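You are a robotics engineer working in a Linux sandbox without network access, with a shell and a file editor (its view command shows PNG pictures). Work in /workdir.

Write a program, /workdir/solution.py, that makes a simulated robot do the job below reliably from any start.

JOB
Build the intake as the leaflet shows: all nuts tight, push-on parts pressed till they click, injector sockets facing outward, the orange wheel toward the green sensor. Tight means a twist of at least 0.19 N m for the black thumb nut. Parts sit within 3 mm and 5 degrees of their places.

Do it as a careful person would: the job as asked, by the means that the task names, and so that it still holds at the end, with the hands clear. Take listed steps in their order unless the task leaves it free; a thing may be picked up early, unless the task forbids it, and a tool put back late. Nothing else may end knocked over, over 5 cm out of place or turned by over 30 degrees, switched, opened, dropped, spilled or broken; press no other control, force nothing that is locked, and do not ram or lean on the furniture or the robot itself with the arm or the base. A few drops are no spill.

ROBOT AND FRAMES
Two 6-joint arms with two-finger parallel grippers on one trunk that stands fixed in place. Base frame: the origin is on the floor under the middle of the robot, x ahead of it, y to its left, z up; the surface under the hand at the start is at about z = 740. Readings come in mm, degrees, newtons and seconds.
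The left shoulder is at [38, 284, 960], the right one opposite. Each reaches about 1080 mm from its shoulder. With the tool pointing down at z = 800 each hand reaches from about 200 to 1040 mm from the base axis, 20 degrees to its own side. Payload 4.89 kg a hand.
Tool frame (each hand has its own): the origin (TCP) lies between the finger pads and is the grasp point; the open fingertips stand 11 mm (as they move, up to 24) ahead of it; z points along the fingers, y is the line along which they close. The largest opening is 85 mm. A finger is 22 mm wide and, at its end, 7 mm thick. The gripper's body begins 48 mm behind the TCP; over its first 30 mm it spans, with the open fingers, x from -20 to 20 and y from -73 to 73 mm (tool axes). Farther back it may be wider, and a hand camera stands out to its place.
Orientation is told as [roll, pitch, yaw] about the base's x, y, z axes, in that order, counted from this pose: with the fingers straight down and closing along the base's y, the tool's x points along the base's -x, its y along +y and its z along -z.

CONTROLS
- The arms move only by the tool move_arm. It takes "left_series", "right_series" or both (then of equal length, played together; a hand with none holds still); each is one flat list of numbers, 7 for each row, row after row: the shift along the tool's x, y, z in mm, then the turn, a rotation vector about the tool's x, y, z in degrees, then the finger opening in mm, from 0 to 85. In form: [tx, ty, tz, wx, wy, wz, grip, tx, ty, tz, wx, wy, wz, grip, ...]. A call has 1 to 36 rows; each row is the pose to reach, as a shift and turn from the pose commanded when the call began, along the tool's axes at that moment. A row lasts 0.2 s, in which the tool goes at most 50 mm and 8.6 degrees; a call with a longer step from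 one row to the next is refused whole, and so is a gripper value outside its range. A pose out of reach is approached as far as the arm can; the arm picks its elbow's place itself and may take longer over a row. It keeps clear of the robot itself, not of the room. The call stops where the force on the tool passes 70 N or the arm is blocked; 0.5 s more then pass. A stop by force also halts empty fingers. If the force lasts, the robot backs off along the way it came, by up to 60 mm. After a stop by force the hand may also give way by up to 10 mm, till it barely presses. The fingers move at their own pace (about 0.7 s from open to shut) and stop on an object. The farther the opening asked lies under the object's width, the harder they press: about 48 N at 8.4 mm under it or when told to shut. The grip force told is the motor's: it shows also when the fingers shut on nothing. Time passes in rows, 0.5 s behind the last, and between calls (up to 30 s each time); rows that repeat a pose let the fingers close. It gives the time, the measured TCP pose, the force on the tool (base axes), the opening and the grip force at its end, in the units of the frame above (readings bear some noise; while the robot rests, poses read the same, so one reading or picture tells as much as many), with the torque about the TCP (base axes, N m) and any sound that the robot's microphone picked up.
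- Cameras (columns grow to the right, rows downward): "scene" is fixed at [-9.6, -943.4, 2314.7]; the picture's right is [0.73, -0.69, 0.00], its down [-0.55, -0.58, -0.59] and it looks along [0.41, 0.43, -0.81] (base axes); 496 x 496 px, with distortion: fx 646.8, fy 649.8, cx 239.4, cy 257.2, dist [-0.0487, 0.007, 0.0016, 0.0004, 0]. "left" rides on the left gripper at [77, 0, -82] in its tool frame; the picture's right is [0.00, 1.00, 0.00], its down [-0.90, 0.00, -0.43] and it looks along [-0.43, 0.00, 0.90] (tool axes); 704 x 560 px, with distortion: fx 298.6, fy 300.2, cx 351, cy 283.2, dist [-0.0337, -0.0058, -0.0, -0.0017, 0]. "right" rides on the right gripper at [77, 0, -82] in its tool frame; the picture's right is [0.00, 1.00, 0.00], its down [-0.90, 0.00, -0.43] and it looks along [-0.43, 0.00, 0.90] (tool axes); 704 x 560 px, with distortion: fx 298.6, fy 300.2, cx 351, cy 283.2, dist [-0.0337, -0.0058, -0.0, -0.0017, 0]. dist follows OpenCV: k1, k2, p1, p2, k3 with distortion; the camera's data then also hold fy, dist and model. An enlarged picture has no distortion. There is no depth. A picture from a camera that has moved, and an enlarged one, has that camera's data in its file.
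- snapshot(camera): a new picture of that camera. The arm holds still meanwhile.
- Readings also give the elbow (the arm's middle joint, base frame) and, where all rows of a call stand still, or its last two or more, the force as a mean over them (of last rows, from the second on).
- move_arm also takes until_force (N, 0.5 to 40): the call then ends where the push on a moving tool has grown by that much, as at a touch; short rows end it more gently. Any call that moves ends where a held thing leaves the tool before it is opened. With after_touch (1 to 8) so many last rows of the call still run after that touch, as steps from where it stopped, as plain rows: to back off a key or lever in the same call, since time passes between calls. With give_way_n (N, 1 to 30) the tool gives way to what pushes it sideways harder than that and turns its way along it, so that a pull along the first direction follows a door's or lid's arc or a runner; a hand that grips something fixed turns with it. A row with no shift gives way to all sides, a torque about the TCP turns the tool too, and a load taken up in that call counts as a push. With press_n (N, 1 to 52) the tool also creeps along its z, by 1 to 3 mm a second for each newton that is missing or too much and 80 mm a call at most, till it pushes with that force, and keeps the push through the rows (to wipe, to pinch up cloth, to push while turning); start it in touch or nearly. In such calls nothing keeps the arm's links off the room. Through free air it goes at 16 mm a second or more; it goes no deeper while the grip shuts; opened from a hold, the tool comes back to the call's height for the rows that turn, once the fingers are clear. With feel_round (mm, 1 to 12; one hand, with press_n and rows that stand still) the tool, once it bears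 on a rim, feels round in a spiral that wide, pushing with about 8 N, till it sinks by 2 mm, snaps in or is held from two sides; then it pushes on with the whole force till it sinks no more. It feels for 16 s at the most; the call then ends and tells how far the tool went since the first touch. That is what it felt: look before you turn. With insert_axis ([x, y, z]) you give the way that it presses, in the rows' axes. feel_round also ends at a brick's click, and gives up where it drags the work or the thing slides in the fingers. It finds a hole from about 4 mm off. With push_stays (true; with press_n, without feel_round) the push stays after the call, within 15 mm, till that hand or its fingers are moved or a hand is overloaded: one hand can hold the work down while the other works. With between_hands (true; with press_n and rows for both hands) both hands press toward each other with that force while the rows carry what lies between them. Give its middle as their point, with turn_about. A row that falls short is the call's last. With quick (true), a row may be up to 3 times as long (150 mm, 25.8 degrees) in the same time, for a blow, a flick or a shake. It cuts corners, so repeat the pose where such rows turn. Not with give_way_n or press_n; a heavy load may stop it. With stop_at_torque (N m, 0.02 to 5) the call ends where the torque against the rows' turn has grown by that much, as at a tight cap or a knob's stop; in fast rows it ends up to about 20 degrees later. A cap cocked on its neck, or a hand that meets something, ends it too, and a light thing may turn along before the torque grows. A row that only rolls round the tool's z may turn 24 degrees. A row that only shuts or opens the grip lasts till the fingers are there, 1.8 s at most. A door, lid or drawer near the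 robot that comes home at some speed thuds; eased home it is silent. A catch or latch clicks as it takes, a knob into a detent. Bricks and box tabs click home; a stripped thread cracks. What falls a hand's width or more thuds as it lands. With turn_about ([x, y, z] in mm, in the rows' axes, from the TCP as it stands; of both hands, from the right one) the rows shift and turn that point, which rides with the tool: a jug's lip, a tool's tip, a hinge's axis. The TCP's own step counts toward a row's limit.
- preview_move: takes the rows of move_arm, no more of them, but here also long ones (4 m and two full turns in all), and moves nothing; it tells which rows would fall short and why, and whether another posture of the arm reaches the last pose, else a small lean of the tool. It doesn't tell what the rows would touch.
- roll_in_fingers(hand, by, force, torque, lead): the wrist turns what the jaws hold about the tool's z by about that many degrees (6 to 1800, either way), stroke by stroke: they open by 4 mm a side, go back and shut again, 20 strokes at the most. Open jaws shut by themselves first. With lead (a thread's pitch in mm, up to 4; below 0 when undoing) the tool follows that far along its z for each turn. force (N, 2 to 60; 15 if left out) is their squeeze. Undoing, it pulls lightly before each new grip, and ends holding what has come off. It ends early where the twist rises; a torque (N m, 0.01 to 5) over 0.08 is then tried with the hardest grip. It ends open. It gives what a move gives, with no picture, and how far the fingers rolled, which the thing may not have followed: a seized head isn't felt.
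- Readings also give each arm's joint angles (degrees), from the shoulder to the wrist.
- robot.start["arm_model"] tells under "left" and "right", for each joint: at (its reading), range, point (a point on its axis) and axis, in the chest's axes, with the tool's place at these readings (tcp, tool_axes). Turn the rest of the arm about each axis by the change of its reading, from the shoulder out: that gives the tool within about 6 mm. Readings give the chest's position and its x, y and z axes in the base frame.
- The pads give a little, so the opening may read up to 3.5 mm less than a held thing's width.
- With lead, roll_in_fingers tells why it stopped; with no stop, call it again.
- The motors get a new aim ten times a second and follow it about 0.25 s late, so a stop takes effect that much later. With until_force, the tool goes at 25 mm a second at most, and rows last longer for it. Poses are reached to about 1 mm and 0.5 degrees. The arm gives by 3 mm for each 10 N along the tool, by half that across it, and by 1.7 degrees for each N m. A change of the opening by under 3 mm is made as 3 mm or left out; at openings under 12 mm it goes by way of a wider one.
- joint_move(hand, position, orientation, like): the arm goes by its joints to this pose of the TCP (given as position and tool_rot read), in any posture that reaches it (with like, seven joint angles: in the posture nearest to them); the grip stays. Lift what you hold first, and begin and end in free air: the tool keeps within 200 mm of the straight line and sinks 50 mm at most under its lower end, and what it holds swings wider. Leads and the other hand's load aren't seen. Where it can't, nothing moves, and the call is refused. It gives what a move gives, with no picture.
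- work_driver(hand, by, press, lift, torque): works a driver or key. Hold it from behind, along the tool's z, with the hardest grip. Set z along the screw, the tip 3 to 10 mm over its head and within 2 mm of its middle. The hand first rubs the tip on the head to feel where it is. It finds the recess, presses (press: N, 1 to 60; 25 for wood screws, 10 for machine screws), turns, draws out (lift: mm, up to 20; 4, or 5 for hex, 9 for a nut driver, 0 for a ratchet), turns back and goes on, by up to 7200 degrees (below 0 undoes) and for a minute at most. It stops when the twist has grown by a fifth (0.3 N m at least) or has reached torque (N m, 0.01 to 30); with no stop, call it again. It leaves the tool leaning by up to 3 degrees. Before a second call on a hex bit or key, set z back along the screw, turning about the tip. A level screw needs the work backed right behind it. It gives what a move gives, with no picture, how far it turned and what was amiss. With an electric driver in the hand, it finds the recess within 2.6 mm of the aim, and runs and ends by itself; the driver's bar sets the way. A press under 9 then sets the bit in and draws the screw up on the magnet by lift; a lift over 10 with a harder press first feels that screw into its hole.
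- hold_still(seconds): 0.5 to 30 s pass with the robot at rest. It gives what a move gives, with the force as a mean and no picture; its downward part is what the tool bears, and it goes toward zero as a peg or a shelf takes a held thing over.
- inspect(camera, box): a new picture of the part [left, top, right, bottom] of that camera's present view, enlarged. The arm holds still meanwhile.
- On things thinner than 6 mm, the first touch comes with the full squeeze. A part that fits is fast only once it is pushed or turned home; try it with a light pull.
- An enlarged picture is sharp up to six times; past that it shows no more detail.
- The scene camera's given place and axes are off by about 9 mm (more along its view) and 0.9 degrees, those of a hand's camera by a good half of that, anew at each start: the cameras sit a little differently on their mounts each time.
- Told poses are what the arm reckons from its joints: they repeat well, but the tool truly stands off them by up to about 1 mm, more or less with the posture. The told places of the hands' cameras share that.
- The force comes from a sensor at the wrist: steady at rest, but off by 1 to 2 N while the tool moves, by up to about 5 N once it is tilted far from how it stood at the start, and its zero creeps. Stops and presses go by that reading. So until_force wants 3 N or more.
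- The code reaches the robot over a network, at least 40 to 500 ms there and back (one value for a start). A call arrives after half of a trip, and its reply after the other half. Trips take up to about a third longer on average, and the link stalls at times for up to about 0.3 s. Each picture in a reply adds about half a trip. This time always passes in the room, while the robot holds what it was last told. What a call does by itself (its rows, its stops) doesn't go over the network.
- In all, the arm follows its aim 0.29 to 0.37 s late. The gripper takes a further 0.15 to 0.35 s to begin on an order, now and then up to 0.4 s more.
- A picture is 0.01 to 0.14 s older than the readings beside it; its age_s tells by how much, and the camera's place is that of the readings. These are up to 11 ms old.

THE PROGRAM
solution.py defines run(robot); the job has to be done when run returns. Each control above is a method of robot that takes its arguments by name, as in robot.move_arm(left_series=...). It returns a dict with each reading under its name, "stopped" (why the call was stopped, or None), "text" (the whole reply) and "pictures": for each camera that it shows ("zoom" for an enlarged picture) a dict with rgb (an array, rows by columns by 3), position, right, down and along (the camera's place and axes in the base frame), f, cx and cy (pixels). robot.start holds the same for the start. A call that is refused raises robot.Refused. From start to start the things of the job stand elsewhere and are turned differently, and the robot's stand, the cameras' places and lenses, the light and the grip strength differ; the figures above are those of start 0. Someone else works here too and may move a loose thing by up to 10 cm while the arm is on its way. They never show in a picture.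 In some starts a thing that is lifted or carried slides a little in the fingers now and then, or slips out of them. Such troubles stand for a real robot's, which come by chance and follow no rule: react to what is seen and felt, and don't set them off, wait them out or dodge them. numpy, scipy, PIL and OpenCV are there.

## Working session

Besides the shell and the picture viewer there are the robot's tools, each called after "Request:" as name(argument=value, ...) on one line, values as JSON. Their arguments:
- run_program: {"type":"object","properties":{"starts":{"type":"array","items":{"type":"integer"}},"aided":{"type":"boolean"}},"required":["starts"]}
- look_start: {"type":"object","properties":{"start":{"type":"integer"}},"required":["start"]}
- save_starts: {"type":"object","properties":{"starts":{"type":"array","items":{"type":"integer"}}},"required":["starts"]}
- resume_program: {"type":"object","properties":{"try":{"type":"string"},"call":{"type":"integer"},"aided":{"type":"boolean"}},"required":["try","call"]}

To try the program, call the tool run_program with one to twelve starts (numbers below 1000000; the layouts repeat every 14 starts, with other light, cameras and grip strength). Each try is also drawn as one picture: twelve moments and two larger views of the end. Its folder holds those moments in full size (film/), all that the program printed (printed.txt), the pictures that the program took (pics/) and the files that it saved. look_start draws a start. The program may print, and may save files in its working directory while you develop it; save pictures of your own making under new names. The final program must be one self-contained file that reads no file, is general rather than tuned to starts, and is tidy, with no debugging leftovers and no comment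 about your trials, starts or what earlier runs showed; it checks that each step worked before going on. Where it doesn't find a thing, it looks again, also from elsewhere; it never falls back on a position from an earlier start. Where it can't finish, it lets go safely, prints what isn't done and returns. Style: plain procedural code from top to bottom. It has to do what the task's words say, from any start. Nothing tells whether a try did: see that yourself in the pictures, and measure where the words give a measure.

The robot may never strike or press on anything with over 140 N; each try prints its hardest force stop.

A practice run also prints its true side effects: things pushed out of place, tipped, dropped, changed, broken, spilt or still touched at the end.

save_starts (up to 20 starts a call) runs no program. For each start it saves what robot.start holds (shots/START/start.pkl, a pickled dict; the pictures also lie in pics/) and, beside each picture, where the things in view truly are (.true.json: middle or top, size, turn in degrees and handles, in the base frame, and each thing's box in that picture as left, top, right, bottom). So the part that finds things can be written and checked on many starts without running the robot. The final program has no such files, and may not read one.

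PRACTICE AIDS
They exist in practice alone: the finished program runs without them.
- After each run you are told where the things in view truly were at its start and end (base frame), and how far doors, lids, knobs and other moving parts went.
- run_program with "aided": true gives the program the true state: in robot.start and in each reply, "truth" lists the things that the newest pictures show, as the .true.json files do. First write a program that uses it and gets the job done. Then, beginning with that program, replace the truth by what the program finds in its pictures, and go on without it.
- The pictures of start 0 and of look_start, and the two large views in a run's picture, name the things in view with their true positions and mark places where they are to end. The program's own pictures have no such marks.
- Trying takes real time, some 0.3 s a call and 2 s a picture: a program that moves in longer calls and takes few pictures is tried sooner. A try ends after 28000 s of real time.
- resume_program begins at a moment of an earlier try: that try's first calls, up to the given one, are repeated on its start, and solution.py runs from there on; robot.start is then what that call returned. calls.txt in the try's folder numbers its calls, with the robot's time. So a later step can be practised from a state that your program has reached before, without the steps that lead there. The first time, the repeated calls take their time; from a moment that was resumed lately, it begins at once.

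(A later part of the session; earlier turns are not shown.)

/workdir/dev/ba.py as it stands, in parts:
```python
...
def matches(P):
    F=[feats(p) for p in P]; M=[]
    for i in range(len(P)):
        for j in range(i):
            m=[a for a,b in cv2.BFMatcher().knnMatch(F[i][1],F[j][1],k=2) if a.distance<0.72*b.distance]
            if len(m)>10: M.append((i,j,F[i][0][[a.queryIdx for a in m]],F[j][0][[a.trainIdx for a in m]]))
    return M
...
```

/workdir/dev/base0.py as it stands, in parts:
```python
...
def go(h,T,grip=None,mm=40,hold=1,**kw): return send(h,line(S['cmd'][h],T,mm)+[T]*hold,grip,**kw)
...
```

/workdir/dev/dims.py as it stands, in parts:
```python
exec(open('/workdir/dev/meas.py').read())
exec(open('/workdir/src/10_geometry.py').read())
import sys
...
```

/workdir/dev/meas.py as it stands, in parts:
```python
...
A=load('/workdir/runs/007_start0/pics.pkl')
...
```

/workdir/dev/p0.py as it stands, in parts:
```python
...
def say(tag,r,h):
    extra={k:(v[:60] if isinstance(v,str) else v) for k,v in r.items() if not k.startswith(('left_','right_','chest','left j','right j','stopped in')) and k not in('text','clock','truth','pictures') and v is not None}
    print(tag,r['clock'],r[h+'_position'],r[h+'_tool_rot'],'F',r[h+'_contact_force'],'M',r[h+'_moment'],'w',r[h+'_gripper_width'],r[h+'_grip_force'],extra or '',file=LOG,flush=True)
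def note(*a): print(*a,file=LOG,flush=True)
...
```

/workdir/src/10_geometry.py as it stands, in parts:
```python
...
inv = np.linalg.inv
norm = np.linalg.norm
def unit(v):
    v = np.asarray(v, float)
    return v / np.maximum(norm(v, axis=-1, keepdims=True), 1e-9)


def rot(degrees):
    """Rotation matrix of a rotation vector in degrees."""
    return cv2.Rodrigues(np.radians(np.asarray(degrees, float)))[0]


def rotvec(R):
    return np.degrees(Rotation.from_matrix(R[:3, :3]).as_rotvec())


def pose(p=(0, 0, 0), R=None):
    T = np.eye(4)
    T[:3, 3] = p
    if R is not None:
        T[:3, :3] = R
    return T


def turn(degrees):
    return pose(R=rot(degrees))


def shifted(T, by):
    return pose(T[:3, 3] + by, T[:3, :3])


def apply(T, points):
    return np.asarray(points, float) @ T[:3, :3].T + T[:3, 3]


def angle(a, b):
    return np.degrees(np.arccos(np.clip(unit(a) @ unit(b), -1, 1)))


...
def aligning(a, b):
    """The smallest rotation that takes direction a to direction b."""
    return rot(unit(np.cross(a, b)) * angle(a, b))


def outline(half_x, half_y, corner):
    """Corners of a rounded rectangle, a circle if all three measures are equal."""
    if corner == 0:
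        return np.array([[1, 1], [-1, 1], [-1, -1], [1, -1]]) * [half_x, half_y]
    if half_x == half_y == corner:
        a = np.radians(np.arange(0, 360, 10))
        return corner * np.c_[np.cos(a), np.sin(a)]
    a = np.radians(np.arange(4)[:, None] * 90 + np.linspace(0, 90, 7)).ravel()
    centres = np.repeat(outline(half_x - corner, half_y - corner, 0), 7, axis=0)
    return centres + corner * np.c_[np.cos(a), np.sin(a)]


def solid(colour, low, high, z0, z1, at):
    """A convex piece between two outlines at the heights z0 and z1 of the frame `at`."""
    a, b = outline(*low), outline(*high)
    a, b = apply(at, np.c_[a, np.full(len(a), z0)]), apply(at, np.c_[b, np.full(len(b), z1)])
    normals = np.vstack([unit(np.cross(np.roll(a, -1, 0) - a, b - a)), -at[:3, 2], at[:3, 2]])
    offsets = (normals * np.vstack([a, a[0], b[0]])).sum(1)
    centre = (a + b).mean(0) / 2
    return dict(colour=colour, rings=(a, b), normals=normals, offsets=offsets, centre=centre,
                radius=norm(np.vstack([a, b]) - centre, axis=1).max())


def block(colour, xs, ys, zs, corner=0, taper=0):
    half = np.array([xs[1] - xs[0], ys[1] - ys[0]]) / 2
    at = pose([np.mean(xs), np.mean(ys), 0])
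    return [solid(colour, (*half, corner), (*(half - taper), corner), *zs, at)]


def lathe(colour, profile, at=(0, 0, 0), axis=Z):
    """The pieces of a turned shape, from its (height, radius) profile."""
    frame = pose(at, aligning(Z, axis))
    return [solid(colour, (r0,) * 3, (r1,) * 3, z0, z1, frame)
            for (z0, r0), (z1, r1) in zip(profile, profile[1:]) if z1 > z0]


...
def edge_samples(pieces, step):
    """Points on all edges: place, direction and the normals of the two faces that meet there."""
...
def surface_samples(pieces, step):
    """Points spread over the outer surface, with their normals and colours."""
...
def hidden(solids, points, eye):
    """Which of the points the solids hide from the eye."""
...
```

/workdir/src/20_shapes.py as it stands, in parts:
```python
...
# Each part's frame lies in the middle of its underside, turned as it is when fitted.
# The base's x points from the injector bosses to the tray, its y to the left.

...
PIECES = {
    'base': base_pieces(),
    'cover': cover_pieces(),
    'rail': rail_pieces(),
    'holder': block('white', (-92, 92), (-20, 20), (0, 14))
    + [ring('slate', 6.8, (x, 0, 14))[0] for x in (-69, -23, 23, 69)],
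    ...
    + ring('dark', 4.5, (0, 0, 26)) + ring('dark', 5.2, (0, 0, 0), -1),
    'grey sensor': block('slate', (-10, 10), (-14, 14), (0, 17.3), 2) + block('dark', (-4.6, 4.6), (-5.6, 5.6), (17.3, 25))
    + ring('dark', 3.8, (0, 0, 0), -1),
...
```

```bash
cd /workdir; cp src/10_geometry.py dev/old_geometry.py; cp src/20_shapes.py dev/old_shapes.py; sed -i 's#/workdir/src/10_geometry.py#/workdir/dev/old_geometry.py#' dev/dims.py
cat > src/00_header.py <<'E'
"""Build the intake as its leaflet shows.

The hand cameras find each part by its colours and measure it by its edges. A planner chooses the
hand and the hold, if need be by way of the other hand or the table. Each part is lined up with its
seat by sight, pressed or screwed home by force, and looked at again once it is let go.
Lengths are in mm and angles in degrees; a pose is a 4 x 4 matrix.
"""
import functools
import itertools

import cv2
import numpy as np
from scipy.spatial.transform import Rotation

TABLE = 740.0

E
python - <<'E'
s=open('/workdir/src/10_geometry.py').read()
s=s.replace('''def rot(degrees):
    """Rotation matrix of a rotation vector in degrees."""
    return cv2.Rodrigues(np.radians(np.asarray(degrees, float)))[0]
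''','''def rot(degrees):
    """The rotation matrices of one or more rotation vectors."""
    return Rotation.from_rotvec(np.radians(degrees)).as_matrix()
''')
s=s.replace("Rotation.from_matrix(R[:3, :3])","Rotation.from_matrix(R[..., :3, :3])")
s=s.replace('''def pose(p=(0, 0, 0), R=None):
    T = np.eye(4)
    T[:3, 3] = p
    if R is not None:
        T[:3, :3] = R
    return T
''','''def pose(p=(0, 0, 0), R=np.eye(3)):
    T = np.zeros(np.broadcast_shapes(np.shape(p)[:-1], np.shape(R)[:-2]) + (4, 4))
    T[..., :3, :3], T[..., :3, 3], T[..., 3, 3] = R, p, 1
    return T
''')
s=s.replace('''def shifted(T, by):
    return pose(T[:3, 3] + by, T[:3, :3])
''','''def spins(step):
    return turn(np.arange(0, 360, step)[:, None] * Z)


def shifted(T, by):
    return pose(T[..., :3, 3] + by, T[..., :3, :3])


def pairs(A, B):
    """The product of each pose of A with each pose of B."""
    return (A.reshape(-1, 1, 4, 4) @ B.reshape(1, -1, 4, 4)).reshape(-1, 4, 4)
''')
s=s.replace('''    return np.asarray(points, float) @ T[:3, :3].T + T[:3, 3]
''','''    if T.ndim == 2:
        return np.asarray(points, float) @ T[:3, :3].T + T[:3, 3]
    return points @ T[:, :3, :3].swapaxes(1, 2) + T[:, None, :3, 3]
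''')
s=s.replace("np.clip(unit(a) @ unit(b), -1, 1)","np.clip((unit(a) * unit(b)).sum(-1), -1, 1)")
s=s.replace('''def solid(colour, low, high, z0, z1, at):
    """A convex piece between two outlines at the heights z0 and z1 of the frame `at`."""
    a, b = outline(*low), outline(*high)
    a, b = apply(at, np.c_[a, np.full(len(a), z0)]), apply(at, np.c_[b, np.full(len(b), z1)])
''','''def solid(colour, low, high, z0, z1, at=np.eye(4)):
    """A convex piece between two outlines at the heights z0 and z1 of the frame `at`."""
    a, b = apply(at, np.c_[low, np.full(len(low), z0)]), apply(at, np.c_[high, np.full(len(high), z1)])
''')
s=s.replace("solid(colour, (*half, corner), (*(half - taper), corner), *zs, at)]","solid(colour, outline(*half, corner), outline(*(half - taper), corner), *zs, at)]\n\n\ndef bar(colour, start, end, half_x, half_y):\n    section, way = outline(half_x, half_y, 0), np.subtract(end, start)\n    return [solid(colour, section, section, -half_y, norm(way) + half_y, pose(start, aligning(Z, way)))]")
s=s.replace("solid(colour, (r0,) * 3, (r1,) * 3, z0, z1, frame)","solid(colour, outline(r0, r0, r0), outline(r1, r1, r1), z0, z1, frame)")
s=s.replace("def outline(half_x, half_y, corner):","def outline(half_x, half_y, corner=0):").replace("outline(half_x, half_y, 0), np","outline(half_x, half_y), np").replace("outline(half_x - corner, half_y - corner, 0)","outline(half_x - corner, half_y - corner)")
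open('/workdir/src/10_geometry.py','w').write(s)
s=open('/workdir/src/20_shapes.py').read()
s=s.replace('''    'holder': block''','''    'leaflet': [solid('white', outline(94, 213) + (94, 0), outline(2, 213) + (154, 0), 0, 263)],
    'holder': block''')
s+='''
# How a thing can rest on the table, as (tilt of its axis, spin about it); the likeliest come first.
UPRIGHT, UPSIDE_DOWN = (0, 0), (180, 0)
RESTS = {
    'injector': [(90, 97), (90, -97)],
    'nut': [UPRIGHT, UPSIDE_DOWN, (90, 0)],
    'rail': [UPRIGHT, UPSIDE_DOWN, (90, 0)],
    'blue trumpet': [UPRIGHT, UPSIDE_DOWN, (85, 0)],
    'silver trumpet': [UPRIGHT, UPSIDE_DOWN, (81, 0)],
    'green sensor': [(93, 0), UPRIGHT, UPSIDE_DOWN],
    'grey sensor': [(90, 0), (90, 90), UPRIGHT],
    'restrictor': [(91, 0), UPRIGHT, UPSIDE_DOWN],
    'throttle': [UPRIGHT, UPSIDE_DOWN, (90, 25), (90, 155), (90, -45), (90, -135)],
    'filter': [UPRIGHT, UPSIDE_DOWN, (98, 0)],
}
ROUND = ('nut', 'blue trumpet', 'silver trumpet', 'green sensor', 'restrictor', 'filter')


def fingertip(opening):
    """How far the fingertips stand ahead of the TCP."""
    return np.sqrt(57.15 ** 2 - (opening / 2 - 6.4) ** 2) - 33.3


def pad_pieces(opening):
    pieces, h, tip = [], opening / 2, fingertip(opening)
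    for s in (1, -1):
        for inner, outer in ((0, 1.4), (1.4, 6.6)):
            pieces += block('steel', (-11, 11), sorted((s * (h + inner), s * (h + outer))), (tip - 37.5, tip - 3.7))
        pieces += [solid('steel', outline(11, 3.3), outline(7, 3.3), tip - 3.7, tip, pose(s * (h + 3.3) * Y))]
    return pieces


@functools.lru_cache(None)
def gripper_pieces(opening):
    pieces, h, tip = pad_pieces(opening), opening / 2, fingertip(opening)
    for s in (1, -1):
        knuckle, heel = (0, s * (h + 7.5), tip - 42.5), (0, s * (h + 25), tip - 48.5)
        pieces += block('dark', (-8, 8), sorted((s * (h + 6.6), s * (h + 13.2))), (tip - 42, tip - 10))
        pieces += bar('dark', knuckle, heel, 14, 6.5) + bar('dark', (0, s * 13, -77), knuckle, 17.5, 6.3)
        pieces += bar('dark', (0, s * 58, -75), heel, 14, 8)
    pieces += block('dark', (-20, 20), (-38, 38), (-80, -48)) + lathe('dark', [(-190, 41), (-80, 38), (-70, 30)])
    pieces += block('dark', (-57, -35), (-20, 20), (-125, -83)) + block('dark', (35, 75), (-7, 7), (-124, -93))
    return pieces + block('dark', (64, 102), (-15, 15), (-113, -75))


@functools.lru_cache(None)
def model(kind):
    """What the cameras and the planner need to know about one kind of thing."""
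    pieces = PIECES[kind]
    solids = [p for p in pieces if 'rings' in p]
    corners = np.vstack([r for p in solids for r in p['rings']])
    centre = (corners.min(0) + corners.max(0)) / 2
    radius = norm(corners - centre, axis=1).max()
    points, normals, colours = surface_samples(pieces, radius / 30)
    random = np.random.default_rng(0)
    shares = {c: np.mean(colours == c) for c in sorted(set(colours))}
    chance = np.array([shares[c] for c in colours]) ** -0.5
    spots = random.choice(len(points), 120, replace=False, p=chance / chance.sum())
    outward = unit(random.normal(size=(70, 3)))
    rests = np.array([turn(tilt * Y) @ turn(spin * Z) for tilt, spin in RESTS.get(kind, [UPRIGHT])])
    rests = rests @ pose(-centre)
    return dict(solids=solids, corners=corners, centre=centre, radius=radius, skin=points,
                edges=edge_samples(pieces, min(3.01, 0.5 + radius / 50)),
                spots=points[spots], normals=normals[spots], colours=[list(SHADES).index(c) for c in colours[spots]],
                halo=corners[(corners @ outward.T).argmax(0)] + (3 + radius / 25) * outward, outward=outward,
                rests=shifted(rests, -apply(rests, corners)[..., 2].min(1)[:, None] * Z))
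'''
open('/workdir/src/20_shapes.py','w').write(s)
E
cat > src/40_vision.py <<'E'
# ---------------------------------------------------------------- vision

CAMERA = pose([76.7, 0, -82], rot(-25.55 * Y) @ rot(90 * Z))

# Each shade as log(red / green), log(blue / green) and log(brightness), all against the table's wood.
SHADES = {
    'wood': (0, 0, 0), 'shadow': (0.02, -0.03, -0.45), 'dark': (-0.07, 0.19, -1.15), 'slate': (-0.1, 0.22, -0.5),
    'steel': (-0.09, 0.19, -0.1), 'white': (-0.07, 0.16, 0.3), 'red': (0.95, 0.1, -0.3), 'maroon': (0.9, 0.2, -1),
    'blue': (-0.45, 0.72, -0.3), 'green': (-0.65, -0.3, -0.45), 'yellow': (0.13, -0.8, 0), 'orange': (0.5, -0.7, -0.25),
    'brass': (0.02, -0.36, -0.4),
}
SHADE_POINTS = np.array(list(SHADES.values()), np.float32) * np.float32([1, 1, 0.3])
UNSEEN = len(SHADES)
AGREEMENT = 2 * np.exp(-((SHADE_POINTS[:, None] - SHADE_POINTS) ** 2).sum(2) / 0.1) - 1
AGREEMENT[:, :2] = -1, -0.7
AGREEMENT = np.c_[AGREEMENT, np.zeros(UNSEEN)]
BARE = np.r_[1, 1, np.full(UNSEEN - 2, -1), 0]


def make_view(picture, hand):
    """A picture without distortion, with the poses of its camera and of the tool."""
    rgb, f, centre = picture['rgb'], picture['f'], np.array([picture['cx'], picture['cy']])
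    if picture.get('dist') is not None:
        given, wanted = (np.array([[f, 0, centre[0]], [0, fy, centre[1]], [0, 0, 1]]) for fy in (picture['fy'], f))
        rgb = cv2.undistort(rgb, given, np.array(picture['dist'], float), None, wanted)
    axes = Rotation.from_matrix(np.column_stack([picture[k] for k in ('right', 'down', 'along')])).as_matrix()
    tool = pose(picture['position'], axes) @ inv(CAMERA)
    return dict(rgb=rgb, f=f, centre=centre, camera=tool @ hand['mount'], tool=tool, grippers=[])


def project(view, points):
    local = (points - view['camera'][:3, 3]) @ view['camera'][:3, :3]
    return local[..., :2] * (view['f'] / np.maximum(local[..., 2:], 1)) + view['centre']


def inside(view, pixels, margin=0):
    return ((pixels >= margin) & (pixels < np.subtract(view['rgb'].shape[1::-1], margin))).all(-1)


def lookup(view, image, points):
    """The values of an image with an UNSEEN border at the pixels of the points."""
    pixels = project(view, points) + 0.5
    rows, columns = (np.clip(pixels[..., 1 - k], 0, image.shape[k] - 1).astype(int) for k in (0, 1))
    return image[rows, columns]


def blot_out(view, image, solids, T, margin):
    """Mark as UNSEEN what the solids cover."""
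    for piece in solids:
        points = apply(T, np.vstack(piece['rings']))
        if ((points - view['camera'][:3, 3]) @ view['camera'][:3, 2]).min() > 10:
            hull = cv2.convexHull(project(view, points).round().astype(np.int32))
            cv2.fillConvexPoly(image, hull, UNSEEN)
            cv2.polylines(image, [hull], True, UNSEEN, 2 * margin + 1)


def shades(view):
    """The shade of each pixel; UNSEEN at the border and on the grippers."""
    if 'shades' not in view:
        logs = np.log(cv2.blur(view['rgb'], (3, 3)).astype(np.float32) + 2)
        r, g, b = logs[::4, ::4].reshape(-1, 3).T
        wooden = (abs(r - g - 0.19) < 0.15) & (abs(g - b - 0.38) < 0.17) & (g > 4.2)
        if wooden.mean() > 0.03:
            world['wood'] = np.median(np.c_[r, g, b][wooden], axis=0)
        r, g, b = cv2.split(logs - world['wood'])
        features = np.dstack([r - g, b - g, 0.3 * np.maximum(np.maximum(r, g), b)])
        image = (features @ SHADE_POINTS.T - (SHADE_POINTS ** 2).sum(1) / 2).argmax(2).astype(np.uint8)
        image[:2] = image[-2:] = image[:, :2] = image[:, -2:] = UNSEEN
        for solids, T in view['grippers']:
            blot_out(view, image, solids, T, 3)
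        view['shades'] = image
    return view['shades']


def unexplained(view, known):
    """The shades of a view without the things that are known."""
    image = shades(view).copy()
    for thing in known:
        blot_out(view, image, model(thing['kind'])['solids'], thing['pose'], 1)
    return image


def colour_scores(kind, poses, views, images):
    """For each pose, how well the thing's colours and the bare table around it match: -1 to 1."""
    m = model(kind)
    centres = (poses @ np.r_[m['centre'], 1])[:, :3]
    sums = np.zeros((4, len(poses)))
    for view, image in zip(views, images):
        shown = np.flatnonzero(inside(view, project(view, centres), -40))
        for i in np.array_split(shown, 1 + len(shown) // 1000):
            way = view['camera'][:3, 3] - centres[i]
            near = np.minimum(1.5, 350 / norm(way, axis=1)) ** 2
            way = np.einsum('nij,ni->nj', poses[i, :3, :3], unit(way))
            shade = lookup(view, image, apply(poses[i], m['spots']))
            facing = np.maximum(way @ m['normals'].T, 0)
            weight = facing * (shade != UNSEEN) * (near / facing.sum(1))[:, None]
            sums[:2, i] += (weight * AGREEMENT[m['colours'], shade]).sum(1), weight.sum(1)
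            shade = lookup(view, image, apply(poses[i], m['halo']))
            weight = (abs(way @ m['outward'].T) < 0.3) * (shade != UNSEEN) * near[:, None] / 21
            sums[2:, i] += (weight * BARE[shade]).sum(1), weight.sum(1)
    seen = sums[1] / (sums[1] + 0.2)
    return seen * (0.7 * sums[0] / (sums[1] + 1e-6) + 0.3 * sums[2] / (sums[3] + 0.1))


def same_pose(kind, A, B, mm, degrees):
    centre = np.r_[model(kind)['centre'], 1]
    turned = angle(A[..., :3, 2], B[..., :3, 2])
    if kind not in ROUND:
        spun = angle(A[..., :3, 0], B[..., :3, 0])
        turned = np.maximum(turned, np.minimum(spun, 180 - spun) if kind in ('grey sensor', 'holder') else spun)
    return (norm((A - B) @ centre, axis=-1) < mm) & (turned < degrees)


def colour_search(kind, views, images, allowed, rests, count):
    """The best-matching different poses of a thing at rest on the table, with their scores."""
    m = model(kind)
    step = 2.5 + m['radius'] / 20
    main = np.bincount(m['colours']).argmax() if kind != 'injector' else list(SHADES).index('yellow')
    places = [np.zeros((0, 2))]
    for view, image in zip(views, images):
        mask = cv2.morphologyEx((AGREEMENT[main][image] > 0.3).astype(np.uint8), cv2.MORPH_OPEN, np.ones((3, 3)))
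        pixels = 2 * np.argwhere(cv2.dilate(mask, np.ones((7, 7)))[::2, ::2])[:, ::-1]
        rays = np.c_[(pixels - view['centre']) / view['f'], np.ones(len(pixels))] @ view['camera'][:3, :3].T
        rays, eye = rays[unit(rays)[:, 2] < -0.45], view['camera'][:3, 3]
        height = TABLE + (0 if kind == 'leaflet' else apply(rests[0], m['centre'])[2])
        places.append((eye + rays * (height - eye[2]) / rays[:, 2:])[:, :2])
    places = np.unique(np.round(np.vstack(places) / step) @ [1, 1j]) * step
    places = np.c_[places.real, places.imag, np.full(len(places), TABLE)]
    symmetric = [kind in ROUND and abs(rest[2, 2]) > 0.99 for rest in rests]
    turned = np.concatenate([pairs(spins(360 if s else 12 if step > 5 else 20), r) for r, s in zip(rests, symmetric)])
    poses = pairs(pose(places[allowed(places)]), turned)
    scores = colour_scores(kind, poses, views, images)
    found, random = [], np.random.default_rng(0)
    while len(poses) and len(found) < count:
        T = poses[scores.argmax()]
        other = ~same_pose(kind, poses, T, 2.5 * step, 45)
        poses, scores = poses[other], scores[other]
        for scale in (1, 0.6, 0.3):
            jitter = np.r_[[[0, 0, 0]], random.uniform(-scale, scale, (60, 3))]
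            centre = apply(T, m['centre'])
            tried = pose(centre + jitter * [step, step, 0], rot(12 * jitter[:, 2:] * Z)) @ pose(-centre) @ T
            tried_scores = colour_scores(kind, tried, views, images)
            T = tried[tried_scores.argmax()]
        found.append((tried_scores.max(), T))
    return sorted(found, key=lambda item: -item[0])


def visible_edges(m, T, view, known):
    """The edge samples of a model that a view shows."""
    eye, edges = view['camera'][:3, 3], m['edges']
    way = apply(inv(T), eye) - edges[:, 0]
    a, b, bend = ((u * v).sum(1) for u, v in ((way, edges[:, 2]), (way, edges[:, 3]), (edges[:, 2], edges[:, 3])))
    edges = edges[(a * b < 0) | ((a > 0) & (b > 0) & ((bend < 0.8) | (bend > 0.99999)))]
    edges = edges[inside(view, project(view, apply(T, edges[:, 0])), 8)]
    edges = edges[::1 + len(edges) // 900]
    for solids, at in [(m['solids'], T)] + view['grippers'] + [(model(t['kind'])['solids'], t['pose']) for t in known]:
        edges = edges[~hidden(solids, apply(inv(at) @ T, edges[:, 0]), apply(inv(at), eye))]
    return edges


def edge_offsets(view, points, directions, reach):
    """The direction across each edge, how far along it the picture has an edge, and how clearly."""
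    if 'tone' not in view:
        view['tone'] = cv2.GaussianBlur(np.sqrt(view['rgb'].astype(np.float32)), (0, 0), 0.8)
    rays = points - view['camera'][:3, 3]
    across = unit(np.cross(directions, rays))
    pixels = project(view, points)
    normal = (project(view, points + 0.1 * across) - pixels) * 10
    scale = norm(normal, axis=1)
    normal /= scale[:, None]
    half = max(3.0, reach * np.median(scale))
    stride = max(0.5, half / 20)
    s = np.arange(-half - 2 * stride, half + 2.1 * stride, stride)
    line = pixels[:, None] + s[:, None] * normal[:, None]
    profile = sum(cv2.remap(view['tone'], (line + k * normal[:, None, ::-1] * [1, -1]).astype(np.float32), None,
                            cv2.INTER_LINEAR, borderMode=cv2.BORDER_REPLICATE) for k in (-2, 0, 2)) / 3
    slope = norm(profile[:, 2:] - profile[:, :-2], axis=2) / max(1, stride)
    before, middle, after, s = slope[:, :-2], slope[:, 1:-1], slope[:, 2:], s[2:-2]
    merit = (middle > before) * (middle >= after) * np.minimum(middle, 0.5) * np.exp(-1.5 * (s / half) ** 2)
    best = np.arange(len(points)), merit.argmax(1)
    peak = (before - after)[best] / np.minimum((before - 2 * middle + after)[best], -1e-6) / 2
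    offset = s[best[1]] + stride * np.clip(peak, -1, 1)
    return across, offset / scale, np.clip(middle[best] / 0.4, 0, 1) * (merit[best] > 0.08), scale


def descend(m, T, expected, give, axes, views, edges, reaches):
    """Move a pose onto the edges in the views, held near the expected one; gives it and its quality."""
    frame = np.kron(np.eye(2), axes)
    stiffness = frame @ np.diag(np.asarray(give, float) ** -2) @ frame.T
    count = max(40, sum(len(e) for e in edges))
    for reach in reaches:
        centre = apply(T, m['centre'])
        drift = np.r_[centre - apply(expected, m['centre']), rotvec(T[:3, :3] @ expected[:3, :3].T)]
        normal, right, quality = stiffness.copy(), -stiffness @ drift, 0
        for view, samples in zip(views, edges):
            if len(samples):
                points = apply(T, samples[:, 0])
                across, offset, strength, scale = edge_offsets(view, points, samples[:, 1] @ T[:3, :3].T, reach)
                rows = np.c_[across, np.radians(np.cross(points - centre, across))]
                weight = 700 / count * strength / (1 + (offset / np.maximum(0.4 * reach, 0.6 / scale)) ** 2)
                normal += rows.T @ (rows * weight[:, None])
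                right += rows.T @ (offset * weight)
                quality += (strength * np.exp(-(offset / np.maximum(0.35, 0.9 / scale)) ** 2)).sum() / count
        step = np.linalg.solve(normal, right)
        T = pose(centre + step[:3], rot(step[3:])) @ pose(-centre) @ T
    return T, quality


def fit_edges(m, expected, views, give, known=(), axes=np.eye(3), starts=None, reach=3.0):
    """The pose that fits the edges best, and the share of edges that it matches.

    `give` tells how far the thing may have shifted and turned, along and about `axes`.
    """
    edges = [visible_edges(m, expected, view, known) for view in views]
    rough = [descend(m, T, expected, give, axes, views, [e[::1 + len(e) // 250] for e in edges],
                     reach * np.array([1, 0.7, 0.5, 0.35, 0.25])) for T in ([expected] if starts is None else starts)]
    T = max(rough, key=lambda fit: fit[1])[0]
    edges = [visible_edges(m, T, view, known) for view in views]
    return descend(m, T, expected, give, axes, views, edges, (1, 0.7, 0.6, 0.5))


def camera_mount(view, opening):
    """Where the camera truly sits on its hand, from a picture of the finger pads."""
    pads, eye = pad_pieces(opening), view['camera']
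    m = dict(solids=gripper_pieces(opening), edges=edge_samples([p for p in pads if p['radius'] > 15], 0.5),
             centre=CAMERA[:3, 3])
    starts = [shifted(view['tool'], eye[:3, :3] @ offset)
              for offset in itertools.product((-4, 0, 4), (-4, 0, 4), (-9, 0, 9))]
    T, quality = fit_edges(m, view['tool'], [dict(view, grippers=[])], (8, 8, 8, 0.25, 0.25, 0.25), starts=starts)
    return inv(T) @ eye, quality
E
cat > dev/lib.py <<'E'
import glob,pickle,time,sys
for f in sorted(glob.glob('/workdir/src/*.py')): exec(compile(open(f).read(),f,'exec'))
np.set_printoptions(precision=2,suppress=True,linewidth=170)
REF={**pickle.load(open('/workdir/data/ref_a.pkl','rb')),**pickle.load(open('/workdir/data/ref_b.pkl','rb'))}
def load(f): return [dict(p,rgb=cv2.imdecode(p['rgb'],1)) for p in pickle.load(open(f,'rb'))]
def sheet(ims,n,f='/workdir/v/a.png'):
    h=max(i.shape[0] for i in ims); w=max(i.shape[1] for i in ims)
    ims=[np.pad(i,((0,h-i.shape[0]),(0,w-i.shape[1]),(0,0))) for i in ims]; ims+=[ims[0]*0]*(-len(ims)%n)
    cv2.imwrite(f,np.vstack([np.hstack(ims[k:k+n]) for k in range(0,len(ims),n)]))
def bright(rgb,g=.7): return np.ascontiguousarray((255*(rgb[...,::-1]/255.)**g).astype('u1'))
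def draw(im,view,m,T,col=(0,255,0),known=(),r=12):
    e=visible_edges(m,T,view,known)
    for u,v in project(view,apply(T,e[:,0])): cv2.circle(im,(int(u*16),int(v*16)),r,col,-1,cv2.LINE_AA,4)
E
cat > dev/t_cal.py <<'E'
exec(open('/workdir/dev/lib.py').read())
F=pickle.load(open('data/fing.pkl','rb')); E=[]
for p in F[1::2]:
    h=p['hand']; t=time.time(); v=make_view(p,dict(mount=CAMERA)); M,q=camera_mount(v,p['width'][h]); x=REF[p['n'],h]; Mr=CAMERA@pose(x[:3],rot(x[3:]))
    D=M@inv(Mr); e=np.r_[apply(D,[0,0,20])-[0,0,20],rotvec(D)]; E.append(e); print(p['n'],h,e,rotvec(CAMERA@inv(Mr)),'%.2f %.1fs'%(q,time.time()-t))
print(np.mean(E,0),np.std(E,0))
E
OMP_NUM_THREADS=1 python dev/t_cal.py
```

```text
0 left [ 3.37  0.21 -8.6  -0.45  0.07  0.15] [-0.45  0.07  0.15] 0.00 0.0s
0 right [-6.45  0.94  4.2  -0.25 -0.2  -0.15] [-0.25 -0.2  -0.15] 0.00 0.0s
1 left [-5.7   1.39  2.95 -0.52  0.22 -0.04] [-0.52  0.22 -0.04] 0.00 0.0s
1 right [-1.93  0.94  8.03  0.06  0.12 -0.38] [ 0.06  0.12 -0.38] 0.00 0.0s
2 left [-1.46  0.3  -8.95  0.24  0.02 -0.21] [ 0.24  0.02 -0.21] 0.00 0.0s
2 right [ 3.15  1.97 -2.5   0.51  0.29 -0.39] [ 0.51  0.29 -0.39] 0.00 0.0s
3 left [ 3.02 -4.94 -7.89  0.41  0.11  0.32] [0.41 0.11 0.32] 0.00 0.0s
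3 right [ 4.11  2.53  0.93  0.04  0.18 -0.29] [ 0.04  0.18 -0.29] 0.00 0.0s
4 left [  2.62  -1.87 -11.43  -0.15   0.33  -0.11] [-0.15  0.33 -0.11] 0.00 0.0s
4 right [ 3.43 -0.71  0.31  0.07  0.53 -0.13] [ 0.07  0.53 -0.13] 0.00 0.0s
5 left [ 8.85 -0.43 -9.28  0.12  0.26 -0.12] [ 0.12  0.26 -0.12] 0.00 0.0s
5 right [-1.35  1.47  7.66 -0.73 -0.1   0.1 ] [-0.73 -0.1   0.1 ] 0.00 0.0s
6 left [-5.42 -0.33  5.32  0.25 -0.46  0.14] [ 0.25 -0.46  0.14] 0.00 0.0s
6 right [ 5.98 -2.72 -4.31  0.11 -0.11  0.65] [ 0.11 -0.11  0.65] 0.00 0.0s
7 left [-2.17  0.34  6.21 -0.09  0.29  0.61] [-0.09  0.29  0.61] 0.00 0.0s
7 right [ 5.78  4.99 -1.43 -0.27 -0.16 -0.24] [-0.27 -0.16 -0.24] 0.00 0.0s
8 left [ 0.32  2.2   1.99  0.16  0.18 -0.53] [ 0.16  0.18 -0.53] 0.00 0.0s
8 right [-3.96  0.9   3.97  0.12  0.57  0.31] [0.12 0.57 0.31] 0.00 0.0s
9 left [  6.03  -4.69 -10.91   0.07  -0.16  -0.27] [ 0.07 -0.16 -0.27] 0.00 0.0s
9 right [-0.08  0.52  6.95 -0.13 -0.1   0.29] [-0.13 -0.1   0.29] 0.00 0.0s
10 left [  4.97  -3.99 -11.42  -0.03   0.24   0.01] [-0.03  0.24  0.01] 0.00 0.0s
10 right [ 2.05 -1.9  -5.85  0.75 -0.3  -0.13] [ 0.75 -0.3  -0.13] 0.00 0.0s
11 left [-1.44  1.31  5.33 -0.12  0.14  0.34] [-0.12  0.14  0.34] 0.00 0.0s
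11 right [ 0.16 -5.31 -1.49 -0.16 -0.24 -0.35] [-0.16 -0.24 -0.35] 0.00 0.0s
12 left [ 3.33  0.53 -2.32 -0.42  0.11  0.  ] [-0.42  0.11  0.  ] 0.00 0.0s
12 right [ 5.84 -2.24 -3.91 -0.3  -0.17  0.32] [-0.3  -0.17  0.32] 0.00 0.0s
13 left [ 6.33  1.31 -0.47  0.28 -0.53 -0.22] [ 0.28 -0.53 -0.22] 0.00 0.0s
13 right [-5.04 -3.59 -2.61 -0.35  0.46 -0.11] [-0.35  0.46 -0.11] 0.00 0.0s
[ 1.23 -0.39 -1.41 -0.03  0.06 -0.01] [4.15 2.47 6.07 0.32 0.27 0.3 ]
```

```bash
cd /workdir; ls -la . src dev data | head -150
```

```text
.:
total 60
drwxr-xr-x 10 agent agent  4096 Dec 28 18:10 .
drwxr-xr-x 22 root  root   4096 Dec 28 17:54 ..
drwxr-xr-x  2 agent agent  4096 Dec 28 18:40 data
drwxr-xr-x  2 agent agent  4096 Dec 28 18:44 dev
-rw-r--r--  1 agent agent   552 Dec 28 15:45 mont.py
drwxr-xr-x  2 agent agent  4096 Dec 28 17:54 pics
drwxr-xr-x 24 agent agent  4096 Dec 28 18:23 runs
drwxr-xr-x 20 agent agent  4096 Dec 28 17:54 shots
-rw-r--r--  1 agent agent 10856 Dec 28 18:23 solution.py
drwxr-xr-x  2 agent agent  4096 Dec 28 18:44 src
drwxr-xr-x  3 agent agent  4096 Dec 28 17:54 start0
drwxr-xr-x  2 agent agent  4096 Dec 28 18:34 v

data:
total 117284
drwxr-xr-x  2 agent agent     4096 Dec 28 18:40 .
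drwxr-xr-x 10 agent agent     4096 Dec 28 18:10 ..
-rw-r--r--  1 agent agent 66659677 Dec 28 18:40 fing.pkl
-rw-r--r--  1 agent agent 12742768 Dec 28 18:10 photo0.pkl
-rw-r--r--  1 agent agent     1309 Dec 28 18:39 ref_a.pkl
-rw-r--r--  1 agent agent     1309 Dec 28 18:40 ref_b.pkl
-rw-r--r--  1 agent agent  3077875 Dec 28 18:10 s0.pkl
-rw-r--r--  1 agent agent  2788706 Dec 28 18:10 s1.pkl
-rw-r--r--  1 agent agent  2837807 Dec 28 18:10 s10.pkl
-rw-r--r--  1 agent agent  3261810 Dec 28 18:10 s11.pkl
-rw-r--r--  1 agent agent  2571894 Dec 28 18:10 s12.pkl
-rw-r--r--  1 agent agent  2519096 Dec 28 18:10 s13.pkl
-rw-r--r--  1 agent agent  2659021 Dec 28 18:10 s2.pkl
-rw-r--r--  1 agent agent  2618993 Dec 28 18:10 s3.pkl
-rw-r--r--  1 agent agent  2861451 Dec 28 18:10 s4.pkl
-rw-r--r--  1 agent agent  3281747 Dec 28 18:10 s5.pkl
-rw-r--r--  1 agent agent  2972977 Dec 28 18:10 s6.pkl
-rw-r--r--  1 agent agent  3359181 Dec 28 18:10 s7.pkl
-rw-r--r--  1 agent agent  3063823 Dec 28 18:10 s8.pkl
-rw-r--r--  1 agent agent  2765714 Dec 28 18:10 s9.pkl

dev:
total 120
drwxr-xr-x  2 agent agent 4096 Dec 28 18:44 .
drwxr-xr-x 10 agent agent 4096 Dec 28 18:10 ..
-rw-r--r--  1 agent agent 2132 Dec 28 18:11 Ts.pkl
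-rw-r--r--  1 agent agent 2033 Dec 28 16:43 ba.py
-rw-r--r--  1 agent agent  863 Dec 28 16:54 ba2.py
-rw-r--r--  1 agent agent 4574 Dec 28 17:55 base0.py
-rw-r--r--  1 agent agent 2205 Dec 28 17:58 cal3.py
-rw-r--r--  1 agent agent  371 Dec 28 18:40 data.py
-rw-r--r--  1 agent agent 8912 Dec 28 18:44 dims.py
-rw-r--r--  1 agent agent  995 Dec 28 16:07 e1.py
-rw-r--r--  1 agent agent 2746 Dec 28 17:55 e2.py
-rw-r--r--  1 agent agent  763 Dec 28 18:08 e3.py
-rw-r--r--  1 agent agent  963 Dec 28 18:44 lib.py
-rw-r--r--  1 agent agent 1775 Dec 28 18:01 meas.py
-rw-r--r--  1 agent agent  659 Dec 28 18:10 mosaic.py
-rw-r--r--  1 agent agent 6653 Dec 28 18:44 old_geometry.py
-rw-r--r--  1 agent agent 4247 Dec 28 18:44 old_shapes.py
-rw-r--r--  1 agent agent 2952 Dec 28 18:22 p0.py
-rw-r--r--  1 agent agent 1294 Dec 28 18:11 p1.py
-rw-r--r--  1 agent agent 1533 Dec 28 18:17 p2.py
-rw-r--r--  1 agent agent 3330 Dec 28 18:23 p3.py
-rw-r--r--  1 agent agent  498 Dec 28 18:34 refcal.py
-rw-r--r--  1 agent agent  501 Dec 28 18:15 show.py
-rw-r--r--  1 agent agent  542 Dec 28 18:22 showp.py
-rw-r--r--  1 agent agent  440 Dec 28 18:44 t_cal.py

src:
total 44
drwxr-xr-x  2 agent agent  4096 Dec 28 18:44 .
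drwxr-xr-x 10 agent agent  4096 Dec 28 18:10 ..
-rw-r--r--  1 agent agent   526 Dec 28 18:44 00_header.py
-rw-r--r--  1 agent agent  7304 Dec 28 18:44 10_geometry.py
-rw-r--r--  1 agent agent  7820 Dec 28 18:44 20_shapes.py
-rw-r--r--  1 agent agent 12678 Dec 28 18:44 40_vision.py
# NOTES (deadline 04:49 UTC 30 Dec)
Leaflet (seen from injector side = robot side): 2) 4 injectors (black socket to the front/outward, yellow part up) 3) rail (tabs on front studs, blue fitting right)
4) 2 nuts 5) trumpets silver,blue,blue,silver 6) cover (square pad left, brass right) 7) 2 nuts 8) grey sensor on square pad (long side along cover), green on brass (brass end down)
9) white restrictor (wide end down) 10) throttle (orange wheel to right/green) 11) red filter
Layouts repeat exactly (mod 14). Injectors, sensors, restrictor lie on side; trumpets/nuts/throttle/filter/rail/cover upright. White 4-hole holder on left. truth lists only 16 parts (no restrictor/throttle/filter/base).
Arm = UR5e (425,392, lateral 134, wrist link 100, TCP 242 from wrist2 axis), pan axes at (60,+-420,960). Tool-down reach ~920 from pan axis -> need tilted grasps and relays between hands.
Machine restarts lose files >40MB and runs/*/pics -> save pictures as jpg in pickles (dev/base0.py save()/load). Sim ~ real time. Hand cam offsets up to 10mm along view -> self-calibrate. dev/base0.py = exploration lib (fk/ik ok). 
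```

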